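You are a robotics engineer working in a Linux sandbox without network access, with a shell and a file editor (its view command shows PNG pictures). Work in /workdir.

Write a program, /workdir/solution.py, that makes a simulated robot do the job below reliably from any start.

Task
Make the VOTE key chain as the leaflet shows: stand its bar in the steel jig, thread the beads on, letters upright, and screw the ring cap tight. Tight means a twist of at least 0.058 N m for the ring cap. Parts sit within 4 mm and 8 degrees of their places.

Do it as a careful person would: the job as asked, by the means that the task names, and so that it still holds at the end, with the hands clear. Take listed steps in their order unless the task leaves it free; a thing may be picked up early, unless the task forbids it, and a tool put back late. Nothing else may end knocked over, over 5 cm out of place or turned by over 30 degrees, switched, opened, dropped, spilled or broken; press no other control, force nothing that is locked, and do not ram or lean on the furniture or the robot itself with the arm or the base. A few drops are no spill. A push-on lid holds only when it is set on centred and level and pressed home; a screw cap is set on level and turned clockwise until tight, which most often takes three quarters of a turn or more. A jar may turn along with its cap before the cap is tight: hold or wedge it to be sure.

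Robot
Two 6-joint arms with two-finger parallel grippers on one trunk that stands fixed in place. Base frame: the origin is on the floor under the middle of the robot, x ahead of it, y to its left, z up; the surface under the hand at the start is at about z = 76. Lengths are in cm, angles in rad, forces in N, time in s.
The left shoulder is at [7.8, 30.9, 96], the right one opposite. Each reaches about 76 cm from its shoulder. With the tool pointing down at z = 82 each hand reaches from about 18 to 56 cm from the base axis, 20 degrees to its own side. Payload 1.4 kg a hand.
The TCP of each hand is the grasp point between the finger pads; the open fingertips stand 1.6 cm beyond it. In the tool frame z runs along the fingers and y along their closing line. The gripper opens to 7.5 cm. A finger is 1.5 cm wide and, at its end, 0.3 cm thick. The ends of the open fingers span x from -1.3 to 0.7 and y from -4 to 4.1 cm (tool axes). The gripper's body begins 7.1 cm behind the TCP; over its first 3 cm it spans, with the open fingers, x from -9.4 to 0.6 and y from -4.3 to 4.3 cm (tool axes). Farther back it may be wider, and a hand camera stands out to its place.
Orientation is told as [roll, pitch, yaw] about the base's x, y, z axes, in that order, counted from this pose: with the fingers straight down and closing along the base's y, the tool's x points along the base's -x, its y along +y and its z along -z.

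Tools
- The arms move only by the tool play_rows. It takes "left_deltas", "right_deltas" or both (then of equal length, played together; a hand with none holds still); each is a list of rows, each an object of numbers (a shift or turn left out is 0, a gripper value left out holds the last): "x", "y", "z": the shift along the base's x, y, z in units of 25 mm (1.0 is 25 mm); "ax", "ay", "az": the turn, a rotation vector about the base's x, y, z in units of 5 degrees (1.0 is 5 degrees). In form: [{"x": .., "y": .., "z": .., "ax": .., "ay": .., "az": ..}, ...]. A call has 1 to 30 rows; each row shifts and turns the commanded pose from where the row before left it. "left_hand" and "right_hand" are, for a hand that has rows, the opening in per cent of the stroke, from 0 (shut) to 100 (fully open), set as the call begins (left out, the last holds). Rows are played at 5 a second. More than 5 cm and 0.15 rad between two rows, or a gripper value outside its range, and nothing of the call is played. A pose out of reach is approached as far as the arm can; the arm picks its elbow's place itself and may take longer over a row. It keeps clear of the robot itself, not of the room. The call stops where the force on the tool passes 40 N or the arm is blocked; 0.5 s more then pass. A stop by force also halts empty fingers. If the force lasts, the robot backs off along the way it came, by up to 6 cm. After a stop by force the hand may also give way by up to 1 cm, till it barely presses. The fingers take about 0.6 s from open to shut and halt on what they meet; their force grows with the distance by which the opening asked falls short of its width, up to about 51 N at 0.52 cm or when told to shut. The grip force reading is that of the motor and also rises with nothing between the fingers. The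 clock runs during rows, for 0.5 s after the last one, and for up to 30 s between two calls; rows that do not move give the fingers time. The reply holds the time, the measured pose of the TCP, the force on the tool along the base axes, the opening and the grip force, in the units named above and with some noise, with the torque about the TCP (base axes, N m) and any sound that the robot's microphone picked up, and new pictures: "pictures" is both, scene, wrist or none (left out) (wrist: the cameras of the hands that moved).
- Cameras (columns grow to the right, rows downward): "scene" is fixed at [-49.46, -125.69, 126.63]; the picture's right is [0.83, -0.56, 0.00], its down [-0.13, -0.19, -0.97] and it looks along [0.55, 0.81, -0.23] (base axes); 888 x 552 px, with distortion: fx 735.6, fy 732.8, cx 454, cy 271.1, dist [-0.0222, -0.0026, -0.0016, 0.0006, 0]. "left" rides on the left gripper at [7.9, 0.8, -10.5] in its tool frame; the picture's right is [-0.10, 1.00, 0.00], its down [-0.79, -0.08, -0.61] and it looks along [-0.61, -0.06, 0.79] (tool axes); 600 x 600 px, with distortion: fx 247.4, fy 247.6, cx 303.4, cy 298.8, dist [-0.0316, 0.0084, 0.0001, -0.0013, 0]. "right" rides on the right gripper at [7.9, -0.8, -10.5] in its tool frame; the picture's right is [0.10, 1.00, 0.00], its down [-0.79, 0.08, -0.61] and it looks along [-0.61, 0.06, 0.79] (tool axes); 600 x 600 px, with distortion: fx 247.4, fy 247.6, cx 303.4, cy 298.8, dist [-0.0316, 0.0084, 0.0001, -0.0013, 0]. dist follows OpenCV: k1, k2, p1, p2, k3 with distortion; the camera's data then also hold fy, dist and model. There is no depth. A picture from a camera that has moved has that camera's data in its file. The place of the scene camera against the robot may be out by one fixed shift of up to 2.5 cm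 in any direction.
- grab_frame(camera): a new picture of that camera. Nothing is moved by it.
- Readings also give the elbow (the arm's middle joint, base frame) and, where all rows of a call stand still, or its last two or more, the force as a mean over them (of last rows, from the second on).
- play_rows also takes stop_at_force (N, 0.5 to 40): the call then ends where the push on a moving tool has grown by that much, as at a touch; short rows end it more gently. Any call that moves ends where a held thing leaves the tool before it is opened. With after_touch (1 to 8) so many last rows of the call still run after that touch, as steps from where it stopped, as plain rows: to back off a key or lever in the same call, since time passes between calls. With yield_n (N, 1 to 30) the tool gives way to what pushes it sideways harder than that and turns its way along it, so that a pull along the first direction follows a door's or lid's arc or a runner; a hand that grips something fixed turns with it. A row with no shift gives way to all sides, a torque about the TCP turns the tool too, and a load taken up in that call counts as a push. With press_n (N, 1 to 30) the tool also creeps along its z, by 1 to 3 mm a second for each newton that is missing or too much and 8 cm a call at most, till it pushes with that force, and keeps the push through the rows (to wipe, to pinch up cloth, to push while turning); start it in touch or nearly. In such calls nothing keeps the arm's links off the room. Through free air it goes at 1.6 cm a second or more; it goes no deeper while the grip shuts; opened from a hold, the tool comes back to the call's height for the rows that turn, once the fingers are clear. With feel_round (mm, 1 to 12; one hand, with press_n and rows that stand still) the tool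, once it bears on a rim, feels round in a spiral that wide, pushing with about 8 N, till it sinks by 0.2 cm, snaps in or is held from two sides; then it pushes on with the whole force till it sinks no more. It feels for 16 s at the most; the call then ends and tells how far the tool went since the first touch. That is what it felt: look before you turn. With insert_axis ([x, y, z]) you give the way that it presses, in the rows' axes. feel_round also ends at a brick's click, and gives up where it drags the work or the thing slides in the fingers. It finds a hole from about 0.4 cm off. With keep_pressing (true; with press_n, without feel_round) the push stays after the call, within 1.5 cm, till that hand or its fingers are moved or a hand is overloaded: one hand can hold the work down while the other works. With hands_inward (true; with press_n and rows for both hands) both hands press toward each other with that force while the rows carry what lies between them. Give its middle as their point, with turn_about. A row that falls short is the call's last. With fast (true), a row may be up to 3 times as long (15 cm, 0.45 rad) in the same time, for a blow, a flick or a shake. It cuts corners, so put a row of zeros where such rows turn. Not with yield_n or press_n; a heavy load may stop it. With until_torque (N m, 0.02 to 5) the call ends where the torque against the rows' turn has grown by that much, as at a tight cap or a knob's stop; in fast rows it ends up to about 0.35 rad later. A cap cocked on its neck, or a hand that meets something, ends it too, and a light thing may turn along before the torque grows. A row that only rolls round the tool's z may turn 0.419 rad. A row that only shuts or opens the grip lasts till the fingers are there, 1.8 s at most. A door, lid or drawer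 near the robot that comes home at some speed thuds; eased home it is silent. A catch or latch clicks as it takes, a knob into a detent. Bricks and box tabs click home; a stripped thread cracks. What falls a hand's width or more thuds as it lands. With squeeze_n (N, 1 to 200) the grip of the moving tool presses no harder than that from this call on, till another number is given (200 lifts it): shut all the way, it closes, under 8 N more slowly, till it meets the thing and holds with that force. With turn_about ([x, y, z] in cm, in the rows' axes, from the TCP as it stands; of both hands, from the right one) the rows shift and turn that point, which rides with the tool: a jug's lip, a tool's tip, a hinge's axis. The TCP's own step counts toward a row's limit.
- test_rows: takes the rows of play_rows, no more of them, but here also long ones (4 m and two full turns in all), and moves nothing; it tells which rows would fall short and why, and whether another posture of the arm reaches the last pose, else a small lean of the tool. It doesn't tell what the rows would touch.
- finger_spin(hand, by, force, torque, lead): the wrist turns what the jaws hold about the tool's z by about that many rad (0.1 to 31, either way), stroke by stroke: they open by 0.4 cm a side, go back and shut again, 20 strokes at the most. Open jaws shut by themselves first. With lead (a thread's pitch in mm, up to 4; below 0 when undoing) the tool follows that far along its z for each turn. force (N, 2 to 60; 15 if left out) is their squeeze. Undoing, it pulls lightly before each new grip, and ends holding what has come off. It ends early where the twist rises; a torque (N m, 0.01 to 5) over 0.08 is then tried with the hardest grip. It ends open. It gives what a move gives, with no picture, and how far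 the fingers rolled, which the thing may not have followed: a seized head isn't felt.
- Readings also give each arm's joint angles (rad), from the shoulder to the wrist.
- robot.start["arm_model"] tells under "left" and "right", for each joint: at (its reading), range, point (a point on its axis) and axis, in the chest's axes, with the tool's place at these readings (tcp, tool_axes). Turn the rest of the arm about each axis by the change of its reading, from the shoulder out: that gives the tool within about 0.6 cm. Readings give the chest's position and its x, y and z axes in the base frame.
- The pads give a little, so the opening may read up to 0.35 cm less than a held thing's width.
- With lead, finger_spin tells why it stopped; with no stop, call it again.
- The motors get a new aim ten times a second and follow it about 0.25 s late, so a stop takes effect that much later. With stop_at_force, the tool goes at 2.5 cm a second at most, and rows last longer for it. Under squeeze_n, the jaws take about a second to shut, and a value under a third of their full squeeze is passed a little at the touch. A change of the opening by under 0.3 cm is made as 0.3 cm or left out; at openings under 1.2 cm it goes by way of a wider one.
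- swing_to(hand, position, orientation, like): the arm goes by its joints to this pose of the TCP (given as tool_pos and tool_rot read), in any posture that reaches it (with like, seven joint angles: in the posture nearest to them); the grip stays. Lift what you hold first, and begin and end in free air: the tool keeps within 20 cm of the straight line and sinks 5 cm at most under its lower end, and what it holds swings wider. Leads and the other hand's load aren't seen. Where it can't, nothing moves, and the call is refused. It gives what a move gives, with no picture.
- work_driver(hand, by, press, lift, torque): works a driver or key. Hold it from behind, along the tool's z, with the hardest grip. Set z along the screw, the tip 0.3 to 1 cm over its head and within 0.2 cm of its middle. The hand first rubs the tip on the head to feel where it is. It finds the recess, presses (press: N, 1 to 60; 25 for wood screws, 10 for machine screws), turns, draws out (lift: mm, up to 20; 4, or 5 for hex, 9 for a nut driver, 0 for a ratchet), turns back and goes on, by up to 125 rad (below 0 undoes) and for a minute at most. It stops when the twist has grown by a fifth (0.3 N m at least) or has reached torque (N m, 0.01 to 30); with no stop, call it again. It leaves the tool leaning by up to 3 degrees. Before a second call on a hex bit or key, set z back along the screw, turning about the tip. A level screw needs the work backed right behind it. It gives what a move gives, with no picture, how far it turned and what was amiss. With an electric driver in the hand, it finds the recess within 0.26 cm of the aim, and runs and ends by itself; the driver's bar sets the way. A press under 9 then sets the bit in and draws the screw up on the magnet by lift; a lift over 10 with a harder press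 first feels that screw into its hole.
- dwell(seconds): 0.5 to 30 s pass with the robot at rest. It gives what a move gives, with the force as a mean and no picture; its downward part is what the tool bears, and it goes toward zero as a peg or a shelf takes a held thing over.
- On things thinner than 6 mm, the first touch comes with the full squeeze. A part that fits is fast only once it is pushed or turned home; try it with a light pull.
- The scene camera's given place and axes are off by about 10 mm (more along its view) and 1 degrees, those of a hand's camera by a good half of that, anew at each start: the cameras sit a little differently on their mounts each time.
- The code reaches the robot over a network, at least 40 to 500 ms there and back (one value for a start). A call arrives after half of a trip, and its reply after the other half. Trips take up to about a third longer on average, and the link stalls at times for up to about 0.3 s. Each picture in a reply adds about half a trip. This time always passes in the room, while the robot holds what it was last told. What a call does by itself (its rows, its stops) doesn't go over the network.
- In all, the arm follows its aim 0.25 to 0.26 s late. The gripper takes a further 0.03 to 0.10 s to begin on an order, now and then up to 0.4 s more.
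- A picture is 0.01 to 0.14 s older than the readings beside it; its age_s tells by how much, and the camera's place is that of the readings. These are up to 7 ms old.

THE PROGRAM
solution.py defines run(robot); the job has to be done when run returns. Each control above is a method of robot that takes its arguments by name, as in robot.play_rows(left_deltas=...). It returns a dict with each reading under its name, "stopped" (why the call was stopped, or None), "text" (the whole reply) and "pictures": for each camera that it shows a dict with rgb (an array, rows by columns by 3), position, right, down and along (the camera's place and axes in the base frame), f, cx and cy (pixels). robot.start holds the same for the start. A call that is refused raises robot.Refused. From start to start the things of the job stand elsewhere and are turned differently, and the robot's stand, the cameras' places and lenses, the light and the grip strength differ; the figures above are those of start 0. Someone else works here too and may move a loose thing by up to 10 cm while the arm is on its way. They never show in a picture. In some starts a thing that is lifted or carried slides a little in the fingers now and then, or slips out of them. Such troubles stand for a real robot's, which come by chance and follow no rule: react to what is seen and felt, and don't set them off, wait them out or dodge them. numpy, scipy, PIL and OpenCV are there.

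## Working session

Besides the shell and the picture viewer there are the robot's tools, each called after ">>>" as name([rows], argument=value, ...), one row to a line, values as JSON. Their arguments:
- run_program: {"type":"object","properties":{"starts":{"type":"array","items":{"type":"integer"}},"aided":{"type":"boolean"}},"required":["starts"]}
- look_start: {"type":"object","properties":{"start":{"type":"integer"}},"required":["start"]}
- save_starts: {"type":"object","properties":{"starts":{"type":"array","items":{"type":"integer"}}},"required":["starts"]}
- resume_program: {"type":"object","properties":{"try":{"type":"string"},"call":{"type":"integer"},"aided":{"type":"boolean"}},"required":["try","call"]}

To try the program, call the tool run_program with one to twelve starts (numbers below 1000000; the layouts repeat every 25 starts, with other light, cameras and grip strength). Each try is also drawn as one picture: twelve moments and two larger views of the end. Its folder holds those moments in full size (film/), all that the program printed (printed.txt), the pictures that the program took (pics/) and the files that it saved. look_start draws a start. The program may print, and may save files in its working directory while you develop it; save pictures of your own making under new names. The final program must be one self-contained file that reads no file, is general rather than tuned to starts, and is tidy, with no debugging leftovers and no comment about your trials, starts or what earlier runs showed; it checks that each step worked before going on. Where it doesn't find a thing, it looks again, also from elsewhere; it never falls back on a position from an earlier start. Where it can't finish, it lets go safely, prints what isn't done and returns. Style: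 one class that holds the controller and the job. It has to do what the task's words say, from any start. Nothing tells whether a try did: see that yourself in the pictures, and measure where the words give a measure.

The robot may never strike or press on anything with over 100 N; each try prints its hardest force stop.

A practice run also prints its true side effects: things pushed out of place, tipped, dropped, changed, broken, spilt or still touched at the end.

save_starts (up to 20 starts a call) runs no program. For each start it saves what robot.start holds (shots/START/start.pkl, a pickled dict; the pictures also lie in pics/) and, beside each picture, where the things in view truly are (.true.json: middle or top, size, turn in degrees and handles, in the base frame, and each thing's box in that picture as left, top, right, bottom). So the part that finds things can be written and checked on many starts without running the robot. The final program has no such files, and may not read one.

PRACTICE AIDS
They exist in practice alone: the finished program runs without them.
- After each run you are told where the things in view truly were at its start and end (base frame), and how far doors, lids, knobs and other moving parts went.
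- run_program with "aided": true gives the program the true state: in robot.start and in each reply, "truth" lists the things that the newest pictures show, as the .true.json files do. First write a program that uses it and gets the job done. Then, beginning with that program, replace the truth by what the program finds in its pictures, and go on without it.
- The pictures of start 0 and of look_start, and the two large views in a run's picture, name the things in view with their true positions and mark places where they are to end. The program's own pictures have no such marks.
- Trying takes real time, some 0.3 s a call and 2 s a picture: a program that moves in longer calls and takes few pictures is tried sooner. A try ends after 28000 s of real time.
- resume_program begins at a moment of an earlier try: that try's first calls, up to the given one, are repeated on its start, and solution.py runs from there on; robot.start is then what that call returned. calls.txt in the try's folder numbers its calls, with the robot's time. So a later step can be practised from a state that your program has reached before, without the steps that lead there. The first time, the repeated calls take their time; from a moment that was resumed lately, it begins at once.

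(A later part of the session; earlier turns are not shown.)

```bash
cd /workdir; cat dev/p6.py dev/p7.py
```

```text
    # ------------------------------------------------------------ planning

    def effort(self, hand, T, opening, boxes, rise):
        """How awkward it is for a hand to come down onto T from that far over it; None where it can't."""
        slack = self.slack(hand, T)
        if slack < 0.04 or (slack := min(slack, self.slack(hand, shifted(T, rise * UP)))) < 0.04:
            return None
        centres, radii = hand_balls(hand, T, opening)
        if (floor := clearance(centres, radii, boxes[:2])) < -0.1 or (gap := clearance(centres, radii, boxes[2:])) < -0.1:
            return None
        low = clearance(centres + 0.5 * UP, radii, boxes[:2])
        grazing = 40 * (max(0.02 - floor, 0.0) + max(0.1 - gap, 0.0))
        pitch = np.arctan2(-T[2, 0], -T[2, 2])
        posture = min(1.5 * (pitch - 0.4) ** 2, 2.0) + 4 * T[2, 1] ** 2
        return 0.08 / slack + 0.25 / max(gap, 0.1) + 0.3 / max(low, 0.1) + grazing + posture

    def holds_at(self, name, T, hands, boxes, rise, plain=True, known=None):
        """For each hand and kind of hold, the cost and the grasp that take or leave the part at T best."""
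        found, known = {}, {} if known is None else known
        for option in grasps_for(kind_of(name)):
            up = T[2, :3] @ option.T[:3, :3]
            if up[2] > 0.2 or abs(up[1]) > 0.6 or (plain and option.cost):
                continue
            tool = T @ option.T
            for key in itertools.product(hands, [option.key]):
                extra = option.cost + 4.0 * self.setbacks[name, key]
                if key in found and found[key][0] < extra + 2.0:
                    continue
                mark = (key[0], option.opening, (tool[:3].round(2) + 0.0).tobytes())
                if mark not in known:
                    known[mark] = self.effort(key[0], tool, option.opening, boxes, rise)
                if known[mark] is not None and known[mark] + extra < found.get(key, (np.inf,))[0]:
                    found[key] = (known[mark] + extra, option)
        return found

    def spots(self, name):
        """Free places to put a part down: handy for the right hand, for the left, for both, and near the part."""
        reach = norm(corners_of(name), axis=1).max() if name in ("bar", "cap") else 0.0
        places = [np.r_[x, y, TABLE] for x, y, room in self.bare if room >= 2.5 + 0.4 * reach]
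        places += [apply(self.board, (x, 0.0, 0.0)) for x in (-6.0, -3.0, 0.2, 3.4, 6.6, 9.8) if reach < 6]
        boxes = self.obstacles([name])
        boxes = boxes[2:5] + boxes[5 + len(PEGS):]
        gaps = np.array([min(clearance(place[None] + UP, 0.0, boxes), 7.0) for place in places])
        places, gaps = np.array(places)[gaps > 2.6 + 0.4 * reach], gaps[gaps > 2.6 + 0.4 * reach]
        far = {hand: np.abs(norm(places[:, :2] - shoulder(hand)[:2], axis=1) - 35) for hand in HANDS}
        near = norm(places - self.parts[name][:3, 3], axis=1)
        costs = (far["right"] + 0.1 * near, far["left"] + 0.3 * near, np.maximum(*far.values()), far["right"] + near)
        return [places[k] for k in {int(np.argmin(cost - 1.5 * gaps)) for cost in costs}]

    def plan(self, name, goals, rise, hands):
        """The next move that brings a part to a goal, a pose with its cost, in one of these hands.

        It names a hand, its grasp, where to take the part and whether that is the goal or a rest on the way.
        """
        boxes, onward = self.obstacles([name]), {}
        for T, extra in goals:
            for key, (cost, option) in self.holds_at(name, T, hands, boxes, rise).items():
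                if cost + extra < onward.get(key, (np.inf,))[0]:
                    onward[key] = (cost + extra, T, option, True)
        first = {(hand, load.grasp.key): (0.0, load.grasp) for hand, load in self.load.items() if load is not None}
        first = first or self.holds_at(name, self.parts[name], HANDS, boxes, hover_for(name), False)

        def best(holds):
            return min([(cost + onward[key][0], key) for key, (cost, _) in holds.items() if key in onward],
                       default=(np.inf, None))

        if best(first)[0] > 7.5:
            known = {}
            rests = [shifted(T, spot) for spot in self.spots(name) for T in rests_for(kind_of(name))]
            rests = [(T, self.holds_at(name, T, HANDS, boxes, hover_for(name), True, known)) for T in rests]
            for T, holds in rests * 3:
                rest_cost = best(holds)[0] + 3.0
                for key, (cost, option) in holds.items():
                    if cost + rest_cost < onward.get(key, (np.inf,))[0]:
                        onward[key] = (cost + rest_cost, T, option, False)
        key = best(first)[1]
        if key is None:
            raise RuntimeError("no way to take the %s" % name)
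        (_, T, there, final), here = onward[key], first[key][1]
        return Record(key=key, grasp=here, to=pose(T[:3, :3] @ there.T[:3, :3] @ here.T[:3, :3].T, T[:3, 3]), final=final)

    # ------------------------------------------------------------ taking and leaving parts

    def grip(self, hand, width, **options):
        self.move({hand: [self.command[hand]]}, {hand: width}, **options)

    def holds(self, hand):
        """Whether the fingers stand as wide as their load is."""
        width = self.load[hand].grasp.width
        return max(width - 0.45, 0.4 * width) < self.width(hand) < width + 0.3

    def held_pose(self, hand):
        return self.tool(hand) @ self.load[hand].T

    def carrying(self, hand, T):
        """The tool's pose that has the held part at T."""
        return T @ inv(self.load[hand].T)

    def see_load(self, hand, views):
        """Corrects the held part's pose in the hand, where it may have slid, by views that have to show it there."""
        load, tool = self.load[hand], self.tool(hand)
        axes = np.c_[tool[:3, 0], tool[:3, 1], tool[:3, 2]]
        turn = {"bar": (0.008, 0.015, 0.008), "round": (0.02, 0.04, 0.02)}.get(kind_of(load.name), (0.015, 0.04, 0.015))
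        look = functools.partial(fit, model_of(load.name), views, tool @ load.T, axes=axes, pivot=load.grasp.point)
        T, score = look(sway=turn + (0.08, 0.06, 0.08), blurs=(0.1, 0.05), trust=0.03)
        slid, slid_score = look(sway=(turn[0], 0.2, turn[2], 0.3, 0.06, 0.3), trust=0.03)
        if slid_score > score + 0.06:
            T, score = slid, slid_score
        if not self.holds(hand) or score < 0.18:
            raise RuntimeError("the %s isn't in the fingers as it should be" % load.name)
        load.T = inv(tool) @ T
        self.parts[load.name] = T

    def take_hold(self, name, hand, option):
        """Comes down onto a part from the height where its camera checks it, and shuts the fingers on it."""
        self.slide(hand, shifted(self.parts[name] @ option.T, 2.0 * UP), step=0.7)
        self.confirm(name, [self.snap(hand)])
        goal = self.parts[name] @ option.T
        self.lower(hand, goal, 1.6, 0.4)
        if norm(between(self.tool(hand), goal)[3:]) > 0.15:
            self.lower(hand, goal)
        self.grip(hand, 0.0, squeeze_n=SQUEEZE)
        T = inv(self.tool(hand)) @ self.parts[name]
        self.load[hand] = Record(name=name, grasp=option, T=shifted(T, [0.0, -apply(T, option.point)[1], 0.0]))
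        if not self.holds(hand):
            self.let_go(hand)
            raise RuntimeError("the fingers missed the %s" % name)

    def pick(self, name, hand, option):
        hover = hover_for(name) * UP
        self.travel(hand, shifted(self.parts[name] @ option.T, hover), option.opening)
        self.confirm(name, [self.snap(hand)])
        self.slide(hand, shifted(self.parts[name] @ option.T, hover - 0.5 * UP))
        self.take_hold(name, hand, option)
        self.slide(hand, shifted(self.tool(hand), 3.0 * UP))
        self.see_load(hand, [self.snap(hand)])

    def let_go(self, hand, T=None):
        """Opens the fingers, leaving their load at T or where it is, and draws them off."""
        load = self.load[hand]
        self.parts[load.name], self.load[hand] = self.held_pose(hand) if T is None else T, None
        self.grip(hand, max(load.grasp.width, self.width(hand)) + min(load.grasp.opening - load.grasp.width, 0.9))
        self.withdraw(hand)

    def put_down(self, hand, T):
        self.travel(hand, shifted(self.carrying(hand, T), 3.0 * UP))
        self.slide(hand, shifted(self.carrying(hand, T), 1.5 * UP))
        self.see_load(hand, [self.snap(hand)])
        self.lower(hand, self.carrying(hand, T), 1.2)
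        self.let_go(hand, T)

    def fetch(self, name, goals, rise, hands=HANDS[:1]):
        """Gets a part into a hand, held so that it can come down onto one of the goals; tells the hand and the goal."""
        for _ in range(6):
            if name not in self.parts:
                raise RuntimeError("the %s is not to be found" % name)
            step = self.plan(name, goals, rise, hands)
            hand, self.attempt = step.key[0], (name, step.key)
            if self.load[hand] is None:
                self.pick(name, hand, step.grasp)
            if step.final:
                return hand, step.to
            self.put_down(hand, step.to)
            self.find_again(name)
        raise RuntimeError("the %s could not be turned the right way" % name)

    # ------------------------------------------------------------ working at the jig

    def post_observer(self, hand, target, working):
        """Stands the other hand where it sees target from the side, clear of this one at these poses."""
        balls = [thinned(*self.balls(hand, T, 3.0)) for T in working]
        keep_off = tuple(np.concatenate(part) for part in zip(*balls))
        eye = (working[0] @ self.eye(hand))[:3, 3]
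        T = self.viewpoint(OTHER[hand], target, [eye], reach=15.0, slope=rad(25), apart=1.4, other=keep_off)[1]
        way = None if T is None else self.route(OTHER[hand], T, self.width(OTHER[hand]))
        if way is None:
            self.park(OTHER[hand])
        else:
            self.move({OTHER[hand]: self.joint_path(OTHER[hand], way)})
        return way is not None

    def misplacement(self, view, mark, sway):
        """The shift that makes a view show a mark just where it is thought to be, or None if it doesn't show it."""
        place = apply(mark.T, mark.point)
        sight = unit(place - view.T[:3, 3])
        across = unit(np.cross(UP, sight))
        axes = np.c_[across, np.cross(sight, across), sight]
        found, score = fit(mark.model, [view], mark.T, (0.0, 0.0, 0.01, sway, 0.6 * sway, 0.0), axes,
                           (0.2, 0.1, 0.05)[sway < 0.2:], mark.point, 0.04)
        return place - apply(found, mark.point) if score > 0.22 else None

    def sight_load(self, hand, mark, watched):
        """Finds out where the held part truly is against a mark: by the hand's own camera, then from the side."""
        own = self.snap(hand)
        self.see_load(hand, [own])
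        shift = self.misplacement(own, mark, 0.12 if hand == "right" or self.bias[hand].any() else 0.25)
        if shift is None:
            raise RuntimeError("the jig is no longer where it was")
        self.bias[hand], own.T = self.bias[hand] + shift, shifted(own.T, shift)
        if watched and (shift := self.misplacement(side := self.snap(OTHER[hand]), mark, 0.25)) is not None:
            side.T, load, held = shifted(side.T, shift), self.load[hand], self.held_pose(hand)
            depth = turn_onto(UP, apply(held, load.grasp.point) - own.T[:3, 3])
            seen, score = fit(model_of(load.name), [side], held, (0.0, 0.0, 0.0, 0.0, 0.0, 0.15), depth, (0.15, 0.08), trust=0.03)
            if score > 0.2:
                shift = seen[:3, 3] - held[:3, 3]
                self.bias[hand], own.T = self.bias[hand] + shift, shifted(own.T, shift)
                self.see_load(hand, [own, side])

    def feed(self, hand, mouth, end, mark, push, least, within):
        """Lines the held part up over mouth, its pose where it meets its mate, and gets it in by least or more."""
        over, standing = (shifted(mouth, rise * UP) for rise in (STANDOFF + 1.3, STANDOFF))
        self.travel(hand, self.carrying(hand, over))
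        watched = self.post_observer(hand, apply(mark.T, mark.point) + 0.5 * UP,
                                     [self.carrying(hand, T) for T in (standing, over, end)])
        for _ in range(3):
            self.slide(hand, self.carrying(hand, over), self.carrying(hand, standing), step=0.4)
            for _ in range(4):
                self.sight_load(hand, mark, watched)
                off = between(self.held_pose(hand), standing)
                if norm(off[3:5]) < within and abs(off[5]) < 0.35 and norm(off[:3]) < rad(3):
                    break
                self.lower(hand, self.carrying(hand, standing))
            self.lower(hand, self.carrying(hand, shifted(mouth, -push * UP)), push + STANDOFF - 0.1, 0.2)
            if self.held_pose(hand)[2, 3] < mouth[2, 3] - least:
                self.placed = len(self.mounted) + 1
                return watched
        self.slide(hand, self.carrying(hand, over))
        raise RuntimeError("the %s won't go into place" % self.load[hand].name)

    def leave(self, hand, seat, watched):
        """Lets the held part go into its seat and checks that it is there."""
        name = self.load[hand].name
        self.let_go(hand, seat)
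        if not self.check_seated(name, [self.snap(eye) for eye in [hand] + [OTHER[hand]] * watched]):
            raise RuntimeError("the %s is not to be seen in its place" % name)

    def check_seated(self, name, views):
        """Counts a part as mounted if these views, or else new ones, show it in its seat, and notes its turn there."""
        seat = self.parts[name]
        model = functools.partial(bar_model, SOCKET_DEPTH) if name == "bar" else model_of(name)
        turns = {"cube": np.arange(-30, 46, 15), "cap": np.arange(-75, 91, 15)}.get(kind_of(name), [0])
        for _ in range(2):
            if len(views) > 1:
                options = best_of(model, views, seat[:3, 3], [seat[:3, :3] @ rz(rad(turn)) for turn in turns],
                                  grid_of(0.15, 0.15), 0.12, 2, reach=14.0 if name == "bar" else 5.0)
                T, score = best_fit(model, views, options, sway=(0.01, 0.01, 0.12, 0.12, 0.12, 0.15), trust=0.03)
                if score > 0.25 and norm(T[:3, 3] - seat[:3, 3]) < 0.5:
                    if len(turns) > 1:
                        self.parts[name] = seat @ pose(rz(heading((inv(seat) @ T)[:3, 0])))
                    self.mounted.append(name)
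                    return True
            views = self.inspect(seat[:3, 3] + 2.0 * UP * (name == "bar"), 3, reach=14.0, slope=rad(30), apart=1.0)
        return False

    def bar_tip(self):
        """The bar's tip as a mark to line parts up with."""
        below = BEADS[:len(self.mounted) - 1]
        covered = max([BAR_LENGTH - 5.0] + [seat_height(name) + half_height(name) for name in below])
        return Record(model=functools.partial(bar_model, FOOT[2], covered=covered), T=self.parts["bar"], point=BAR_LENGTH * UP)

    # ------------------------------------------------------------ the steps of the job

    def stand_bar(self):
        jig = self.parts["jig"]
        goals = [(jig @ pose(rz(yaw), -SOCKET_DEPTH * UP), 0.0) for yaw in YAWS[::6]]
        hand, seat = self.fetch("bar", goals, SOCKET_DEPTH + STANDOFF + 1.3)
        socket = Record(model=jig_model, T=jig, point=np.zeros(3))
        watched = self.feed(hand, shifted(seat, SOCKET_DEPTH * UP), seat, socket, SOCKET_DEPTH, SOCKET_DEPTH - 0.5, 0.07)
        self.leave(hand, seat, watched)

    def thread(self, name):
        bar, lowest, mouth = self.parts["bar"], seat_height(name) + 0.25, BAR_LENGTH + half_height(name)
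        sides = CUBE_SIDES[:1] if name in ("V", "T", "E") else CUBE_SIDES[:2]
        turns = [rz(yaw) @ side for side in sides for yaw in (YAWS[::6] if name in LETTERS else YAWS)]
        drops = [drop for drop in (0.0, 1.5, 3.0) if drop == 0 or lowest + drop < mouth - 4.0]
        goals = [(bar @ pose(R, (lowest + drop) * UP), drop * (0.6 if name in LETTERS else 0.2)) for R in turns for drop in drops]
        hand, end = self.fetch(name, goals, bar[2, 3] + mouth + STANDOFF + 1.3)
        mouth, seat = (pose(end[:3, :3], apply(bar, height * UP)) for height in (mouth, seat_height(name)))
        watched = self.feed(hand, mouth, end, self.bar_tip(), 1.1, 0.6, 0.1)
        self.slide(hand, self.carrying(hand, end), step=0.4)
        self.leave(hand, seat, watched)

    def set_cap(self):
        """Sets the cap on the bar's tip, where it rests by itself."""
        bar = self.parts["bar"]
        goals = [(bar @ pose(rz(yaw), (BAR_LENGTH - 0.35) * UP), 0.0) for yaw in YAWS]
        hand, end = self.fetch("cap", goals, STANDOFF + 1.7, HANDS)
        mouth, seat = (pose(end[:3, :3], apply(bar, height * UP)) for height in (BAR_LENGTH, seat_height("cap")))
        watched = self.feed(hand, mouth, end, self.bar_tip(), CAP_MOUTH + 0.15, 0.25, 0.1)
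        self.leave(hand, seat, watched)

    def longest_stroke(self):
        """The grasp on the ring from which the right hand turns the cap best, and by how many degrees."""
        cap, boxes, found = self.parts["cap"], self.obstacles(["cap"]), []
        for option in grasps_for("cap"):
            if option.key[0] != "barrel" and (cost := self.effort("right", cap @ option.T, option.opening, boxes, 3.5)):
                def reaches(turn):
                    T = cap @ pose(rz(-rad(turn))) @ option.T
                    return (min(self.slack("right", T), self.slack("right", shifted(T, 2.5 * UP))) > 0.03
                            and self.room("right", T, option.opening, boxes) > 0.8)

                arc = max(itertools.takewhile(reaches, range(0, 181, 10)), default=0)
                found.append((arc - 5 * cost - 25 * (option.key[0] == "ring edges"), arc, option))
        _, arc, option = max(found, key=lambda stroke: stroke[0] if stroke[1] >= 20 else -np.inf, default=(0, 0, None))
        if arc < 20:
            raise RuntimeError("the cap can't be turned where the jig stands")
        return option, arc

    def twist(self, cap, start, end):
        """Turns the held cap clockwise from start to end degrees beyond that pose; tells where the torque stopped it."""
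        stops = [self.carrying("right", cap @ pose(rz(-rad(turn)), -0.2 * UP)) for turn in np.arange(start + 5, end + 1, 5)]
        why = self.play({"right": self.line_path("right", stops, 0.5)}, until_torque=TWIST)
        if why and "torque" not in why:
            raise RuntimeError("a turn was cut short: %s" % why)
        return np.degrees(wrap(-heading((inv(cap) @ self.held_pose("right"))[:3, 0]) - np.pi / 2)) + 90 if why else None

    def screw_cap(self):
        """Screws the cap down stroke by stroke, until it twice refuses to turn on."""
        self.park("left")
        for _ in range(40):
            option, arc = self.longest_stroke()
            cap = self.parts["cap"]
            self.attempt = ("cap", ("right", option.key))
            self.travel("right", shifted(cap @ option.T, 3.5 * UP), option.opening)
            self.take_hold("cap", "right", option)
            cap = pose(rz(heading(self.parts["cap"][:3, 0])), cap[:3, 3])
            self.load["right"].T = inv(cap @ option.T) @ cap
            stop = self.twist(cap, 0, arc)
            if stop is not None and stop < arc - 20:
                again = self.twist(cap, stop, arc)
                self.tight = again is not None and again < stop + 15
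                stop = again
            turn = rad(arc if stop is None else stop)
            self.turned += turn
            depth = min(PITCH * self.turned / (2 * np.pi), THREAD)
            self.let_go("right", pose(cap[:3, :3] @ rz(-turn), apply(self.parts["bar"], (seat_height("cap") - depth) * UP)))
            if self.tight:
                return
        raise RuntimeError("the cap doesn't get tight")

    # ------------------------------------------------------------ the whole job

    def recover(self):
        """After a trouble, lets go of what is on the jig or lost, and gets both hands into free air."""
        self.setbacks[self.attempt] += 1
        self.attempt = None
        for hand, load in self.load.items():
            if load is not None and load.name in ORDER[:self.placed]:
                self.let_go(hand, pose(self.held_pose(hand)[:3, :3], self.seat_place(load.name)))
            elif load is not None and not self.holds(hand):
                self.load[hand] = None
                del self.parts[load.name]
            if self.leaflet is not None and self.room(hand, self.tool(hand), self.width(hand), self.obstacles()) < 1.5:
                self.withdraw(hand)

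    def work(self):
        self.survey()
        for name in ORDER[len(self.mounted):]:
            if name == "bar":
                self.stand_bar()
            elif name == "cap":
                self.set_cap()
            else:
                self.thread(name)
        if not self.tight:
            self.screw_cap()
```

```bash
cd /workdir; cat dev/wrap.py dev/offplan.py dev/ov.py; ls -t /tmp/bash_jobs.*/ | head -8; ls /tmp/bash_jobs.*/$(ls -t /tmp/bash_jobs.*/ | sed -n 8p)
```

```text
import os; os.environ['OMP_NUM_THREADS']='1'; os.environ['OPENBLAS_NUM_THREADS']='1'
import sys,time,pickle,traceback,glob; sys.path.insert(0,'/workdir/dev')
import main as M
from main import *
cv2.setNumThreads(1)
np.set_printoptions(suppress=True,precision=2,linewidth=200)
K6=np.array([57.3]*3+[1]*3)
NAMES={'V':'blue v bead','O':'silver o bead','T':'red t bead','E':'gold e bead','round':'round bead','cap':'ring cap','jig':'beading jig','bar':'key chain bar'}
S=Record(calls=0,depth=0,t=0,truth=[],all={},ov=0,draw=False,f=None,snaps=0,job=None)
def log(*a):
    if S.f is None: S.f=open('log.txt','a')
    print('%4d %6.1f c%5.1f'%(S.calls,S.t,time.process_time()),'  '*S.depth,*a,file=S.f,flush=True)
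def draw(v,model,T,half,n=200,c=None,T0=None):
    c=T[:3,3] if c is None else c
    d=unit(c-v.T[:3,3]); r=unit(np.cross(d,UP)); dn=np.cross(d,r); g=np.linspace(-half,half,n)
    im=cv2.remap(v.rgb,project(v,c+g[None,:,None]*r+g[:,None,None]*dn).astype(np.float32),None,cv2.INTER_CUBIC)
    for TT,col in ((T0,(255,0,255)),(T,(0,255,0))):
      if model and TT is not None:
        rows=model(apply(inv(TT),v.T[:3,3])); L=(apply(TT,rows[:,:3])-v.T[:3,3])@np.array([r,dn,d]).T
        uv=(L[:,:2]/L[:,2:]*norm(c-v.T[:3,3])+half)/(2*half)*(n-1)
        for p in uv[::2 if col[0] else 1]:
            if abs(p).max()<3000: cv2.circle(im,tuple(np.int32(p*16)),10,col,-1,cv2.LINE_AA,4)
    return im
def mname(m): return getattr(m,'__name__',None) or m.func.__name__+str(m.args)
_fit=M.fit
def fit_logged(model,views,T,*a,**k):
    R,s=_fit(model,views,T,*a,**k)
    if S.draw and sys._getframe(1).f_code.co_name not in('<listcomp>','<genexpr>','search','best_fit','find_jig'):
        p=model(apply(inv(R),views[0].T[:3,3]))[:,:3]; mid=(p.min(0)+p.max(0))/2; half=norm(p-mid,axis=1).max()+0.7
        S.ov+=1; ims=[draw(v,model,R,half,220,apply(R,mid),T) for v in views[:3]]
        im=np.ascontiguousarray(np.hstack(ims)); cv2.putText(im,'%d %.2f'%(S.ov,s),(3,14),0,0.5,(255,120,0),1,cv2.LINE_AA)
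        cv2.imwrite('ov%03d.jpg'%S.ov,im[:,:,::-1],[cv2.IMWRITE_JPEG_QUALITY,92])
        log('fit ov%d'%S.ov,mname(model),''.join(v.hand[0] for v in views),'s=%.2f'%s,'turn',between(T,R)[:3]*57.3,'shift',apply(R,mid)-apply(T,mid))
    return R,s
M.fit=fit_logged
class Proxy:
    def __init__(s,robot): s.r=robot; s.start=robot.start; s.Refused=robot.Refused; s.note(robot.start)
    def note(s,r):
        S.t=r.get('time_s',S.t)
        if r.get('truth'):
            S.truth=[t for t in r['truth'] if 'centre' in t]
            for t in S.truth: S.all[t['name'],tuple(np.round(np.array(t['centre'][:2])/2))]=t
    def __getattr__(s,n):
        f=getattr(s.r,n)
        def g(**k):
            r=f(**k); S.calls+=1; s.note(r)
            if n!='grab_frame':
                h='left' if 'left_deltas' in k and 'right_deltas' not in k else k.get('hand','right')
                if S.draw or r.get('stopped'): log('>',n[:4],h[0],len(k.get(h+'_deltas',[])),{a:(round(b,2) if isinstance(b,float) else b) for a,b in k.items() if 'deltas' not in a} or '','p',np.array(r[h+'_tool_pos']),'F',np.array(r[h+'_wrist_force']),'M',np.array(r[h+'_ft_torque']),'w',r[h+'_width'],r[h+'_finger_force'],r.get('stopped') or '',[l for l in r['text'].split('\n') if 'sound' in l or 'hear' in l] or '')
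            elif S.draw: log('>snap',k['camera'])
            return r
        return g
def tr(name):
    return [t for t in S.truth if t['name']==NAMES[name.split()[-1]]]
def trs(*names): return ' | '.join('%s %s y%s t%s'%(n,np.array(t['centre']),t.get('yaw'),t.get('tilt')) for n in names for t in tr(n))
def brief(x):
    if isinstance(x,np.ndarray):
        if x.shape==(4,4): return '[%s z%s]'%(x[:3,3],x[:3,2])
        return str(x) if x.size<7 else 'arr'
    if isinstance(x,(list,tuple)): return '(%s)'%','.join(map(brief,x)) if len(x)<4 else 'list%d'%len(x)
    if isinstance(x,Record): return '{%s}'%' '.join('%s=%s'%(k,brief(v)) for k,v in vars(x).items() if k in('hand','key','grasp','to','final','opening','name','cost'))
    if isinstance(x,float): return '%.2f'%x
    return mname(x) if callable(x) else str(x)
QUIET={'eye','joints','tool_at','tool','joints_to_read','slack','width','play','joint_path','line_path','obstacles','is_held','room','other_balls','effort','holds_at','held_pose','carrying','snap','slide','tiles','travel','route','viewpoint','anchored','settle','grip','spots','try_travel','move','shift_views','backward','lower','inspect'}
def wrapm(n,f):
    def g(self,*a,**k):
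        log(n,*map(brief,a)); S.depth+=1
        try: r=f(self,*a,**k)
        finally: S.depth-=1
        if r is not None and r is not True: log(' =',n,brief(r))
        if n in('see_load','confirm') and S.truth:
            nm=self.load[a[0]].name if n=='see_load' else a[0]
            log('   truth',belief(self,nm,self.parts[nm]),'|',belief(self,'bar',self.parts['bar']) if self.mounted else '')
        if n in('thread','stand_bar','screw_cap') and S.truth: log('   TRUTH',' | '.join(belief(self,m,self.parts[m]) for m in ['jig']+self.mounted))
        return r
    return g
for n,f in list(vars(KeyChainJob).items()):
    if callable(f) and not n.startswith('_') and n not in QUIET: setattr(KeyChainJob,n,wrapm(n,f))
def gauge(j):
    tb=[t for k,t in S.all.items() if k[0]=='bead board']
    if not tb: return None
    tb=tb[0]; dy=wrap(heading(j.board[:3,0])-rad(tb['yaw']),np.pi)
    return pose(rz(dy),j.board[:3,3]*[1,1,0])@pose(p=-np.array(tb['centre'])*[1,1,0])
def mid(n,T): return apply(T,{'bar':(0,0,6.4),'cap':(0,0,2.15),'jig':(0,0,-1.1)}.get(n,(0,0,0)))
def belief(j,n,T):
    if getattr(j,'G',None) is None or not tr(n): return ''
    t=min(tr(n),key=lambda t:norm(mid(n,T)-apply(j.G,t['centre'])))
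    return '%s%s y%s t%s err%s dyaw%.0f tilt%.0f'%(n,np.array(t['centre']),t.get('yaw'),t.get('tilt'),np.round((mid(n,T)-apply(j.G,t['centre']))*10,1),np.degrees(wrap(heading(T[:3,0])-heading(j.G[:3,0])-rad(t.get('yaw') or 0),np.pi/2)),np.degrees(np.arccos(min(1,T[2,2]))))
_snap=KeyChainJob.snap
def snap(self,hand):
    v=_snap(self,hand)
    if S.draw:
        d=dict(vars(v)); d['rgb']=cv2.imencode('.png',v.rgb,[cv2.IMWRITE_PNG_COMPRESSION,1])[1]; d['clear']=cv2.imencode('.png',v.clear)[1]
        pickle.dump(dict(view=d,truth=S.truth,G=getattr(self,'G',None),parts=self.parts,load=self.load,tools={h:self.tool(h) for h in HANDS},widths={h:self.width(h) for h in HANDS},mounted=self.mounted),open('v%04d.pkl'%S.calls,'wb'))
    return v
KeyChainJob.snap=snap
def save(j,tag):
    d={k:v for k,v in vars(j).items() if k not in('robot','views','pairs','high')}
    d['reply']={k:v for k,v in d['reply'].items() if k!='pictures'}
    pickle.dump((d,S.calls,S.ov),open('ck_%s.pkl'%tag,'wb')); log('CHECKPOINT',tag,'call',S.calls)
def restore(robot,path):
    j=KeyChainJob.__new__(KeyChainJob); d,S.calls,ov=pickle.load(open(path,'rb')); vars(j).update(d); j.views=[]; j.pairs=[]; j.high=[]
    j.robot=Proxy(robot); S.job=j
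    if 'right_tool_pos' in robot.start: j.reply=robot.start
    return j
def fresh(robot):
    S.job=KeyChainJob(Proxy(robot)); return S.job
def compare(j):
    tb=[t for k,t in S.all.items() if k[0]=='bead board']
    if not tb: return
    tb=tb[0]; dy=wrap(heading(j.board[:3,0])-rad(tb['yaw']),np.pi)
    G=pose(rz(dy),j.board[:3,3]*[1,1,0])@pose(p=-np.array(tb['centre'])*[1,1,0]); out=[]
    for n,T in j.parts.items():
        c=apply(T,{'bar':(0,0,6.4),'cap':(0,0,2.15),'jig':(0,0,-1.1)}.get(n,(0,0,0)))
        e=min((c-apply(G,t['centre']) for k,t in S.all.items() if k[0]==NAMES[n.split()[-1]]),key=norm,default=np.full(3,9.))
        out.append('%s %s'%(n,np.round(e*10).astype(int)))
    j.G=G; log('ERR mm',' '.join(out)); return ' '.join(out)
def guarded(f):
    def run(robot):
        try: f(robot)
        except Exception: log(traceback.format_exc()); print(traceback.format_exc()[-400:])
        print('calls',S.calls,'t %.0f cpu %.0f'%(S.t,time.process_time()))
    return run
from wrap import *
import wrap
wrap.log=lambda *a:None
CK={s:'/workdir/runs/%s_start%d/ck_survey.pkl'%('011' if s in(0,1,2,7) else '008' if s==4 else '012' if s in (5,6,8,9,10,11,12,13,14) else '013',s) for s in range(25)}
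def load(path):
    j=KeyChainJob.__new__(KeyChainJob); d,_,_=pickle.load(open(CK.get(path,path),'rb')); vars(j).update(d); return j
def pit(T): return 'yaw%.0f pitch%.0f roll%.0f'%(np.degrees(heading(np.cross(T[:3,1],UP))),np.degrees(np.arctan2(-T[2,0],-T[2,2])),np.degrees(np.arcsin(T[2,1])))
def mount_all(j):
    bar=j.parts['bar']=j.parts['jig']@pose(p=-SOCKET_DEPTH*UP); z=FOOT[2]; j.mounted=['bar']
    for n in BEADS:
        h=CUBE if n in LETTERS else BALL_HALF; j.parts[n]=bar@pose(p=(z+h)*UP); z+=2*h; j.mounted.append(n)
def chain(j,name,goals,**how):
    out=[]
    for k in range(5):
        t=time.time()
        try: s=j.plan(name,goals,**how)
        except RuntimeError as e: out.append('FAIL'); break
        out.append('%s %s c%.1f %s -> %s %s (%.1fs)'%(s.hand[0],s.grasp.key,s.grasp.cost,pit(j.parts[name]@s.grasp.T),s.to[:2,3].round(0),pit(s.to@s.grasp.T),time.time()-t))
        j.parts[name]=s.to
        if s.final: break
    return out
import sys,glob,cv2,numpy as np
# ov.py RUN a b [RUN a b ...] -> tmp/a.jpg
ims=[]; A=sys.argv[1:]
for k in range(0,len(A),3):
    for i in range(int(A[k+1]),int(A[k+2])+1):
        f='/workdir/runs/%s/ov%03d.jpg'%(A[k],i); im=cv2.imread(f) if glob.glob(f) else None
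        if im is not None: ims+=[im[:,x:x+220] for x in range(0,im.shape[1],220)]
cols=min(6,len(ims))
while len(ims)%cols: ims.append(np.zeros_like(ims[0]))
cv2.imwrite('/workdir/tmp/a.jpg',np.vstack([np.hstack(ims[i:i+cols]) for i in range(0,len(ims),cols)]),[cv2.IMWRITE_JPEG_QUALITY,90])
2e4bd2575ea7
2e4bd2575ea7
```

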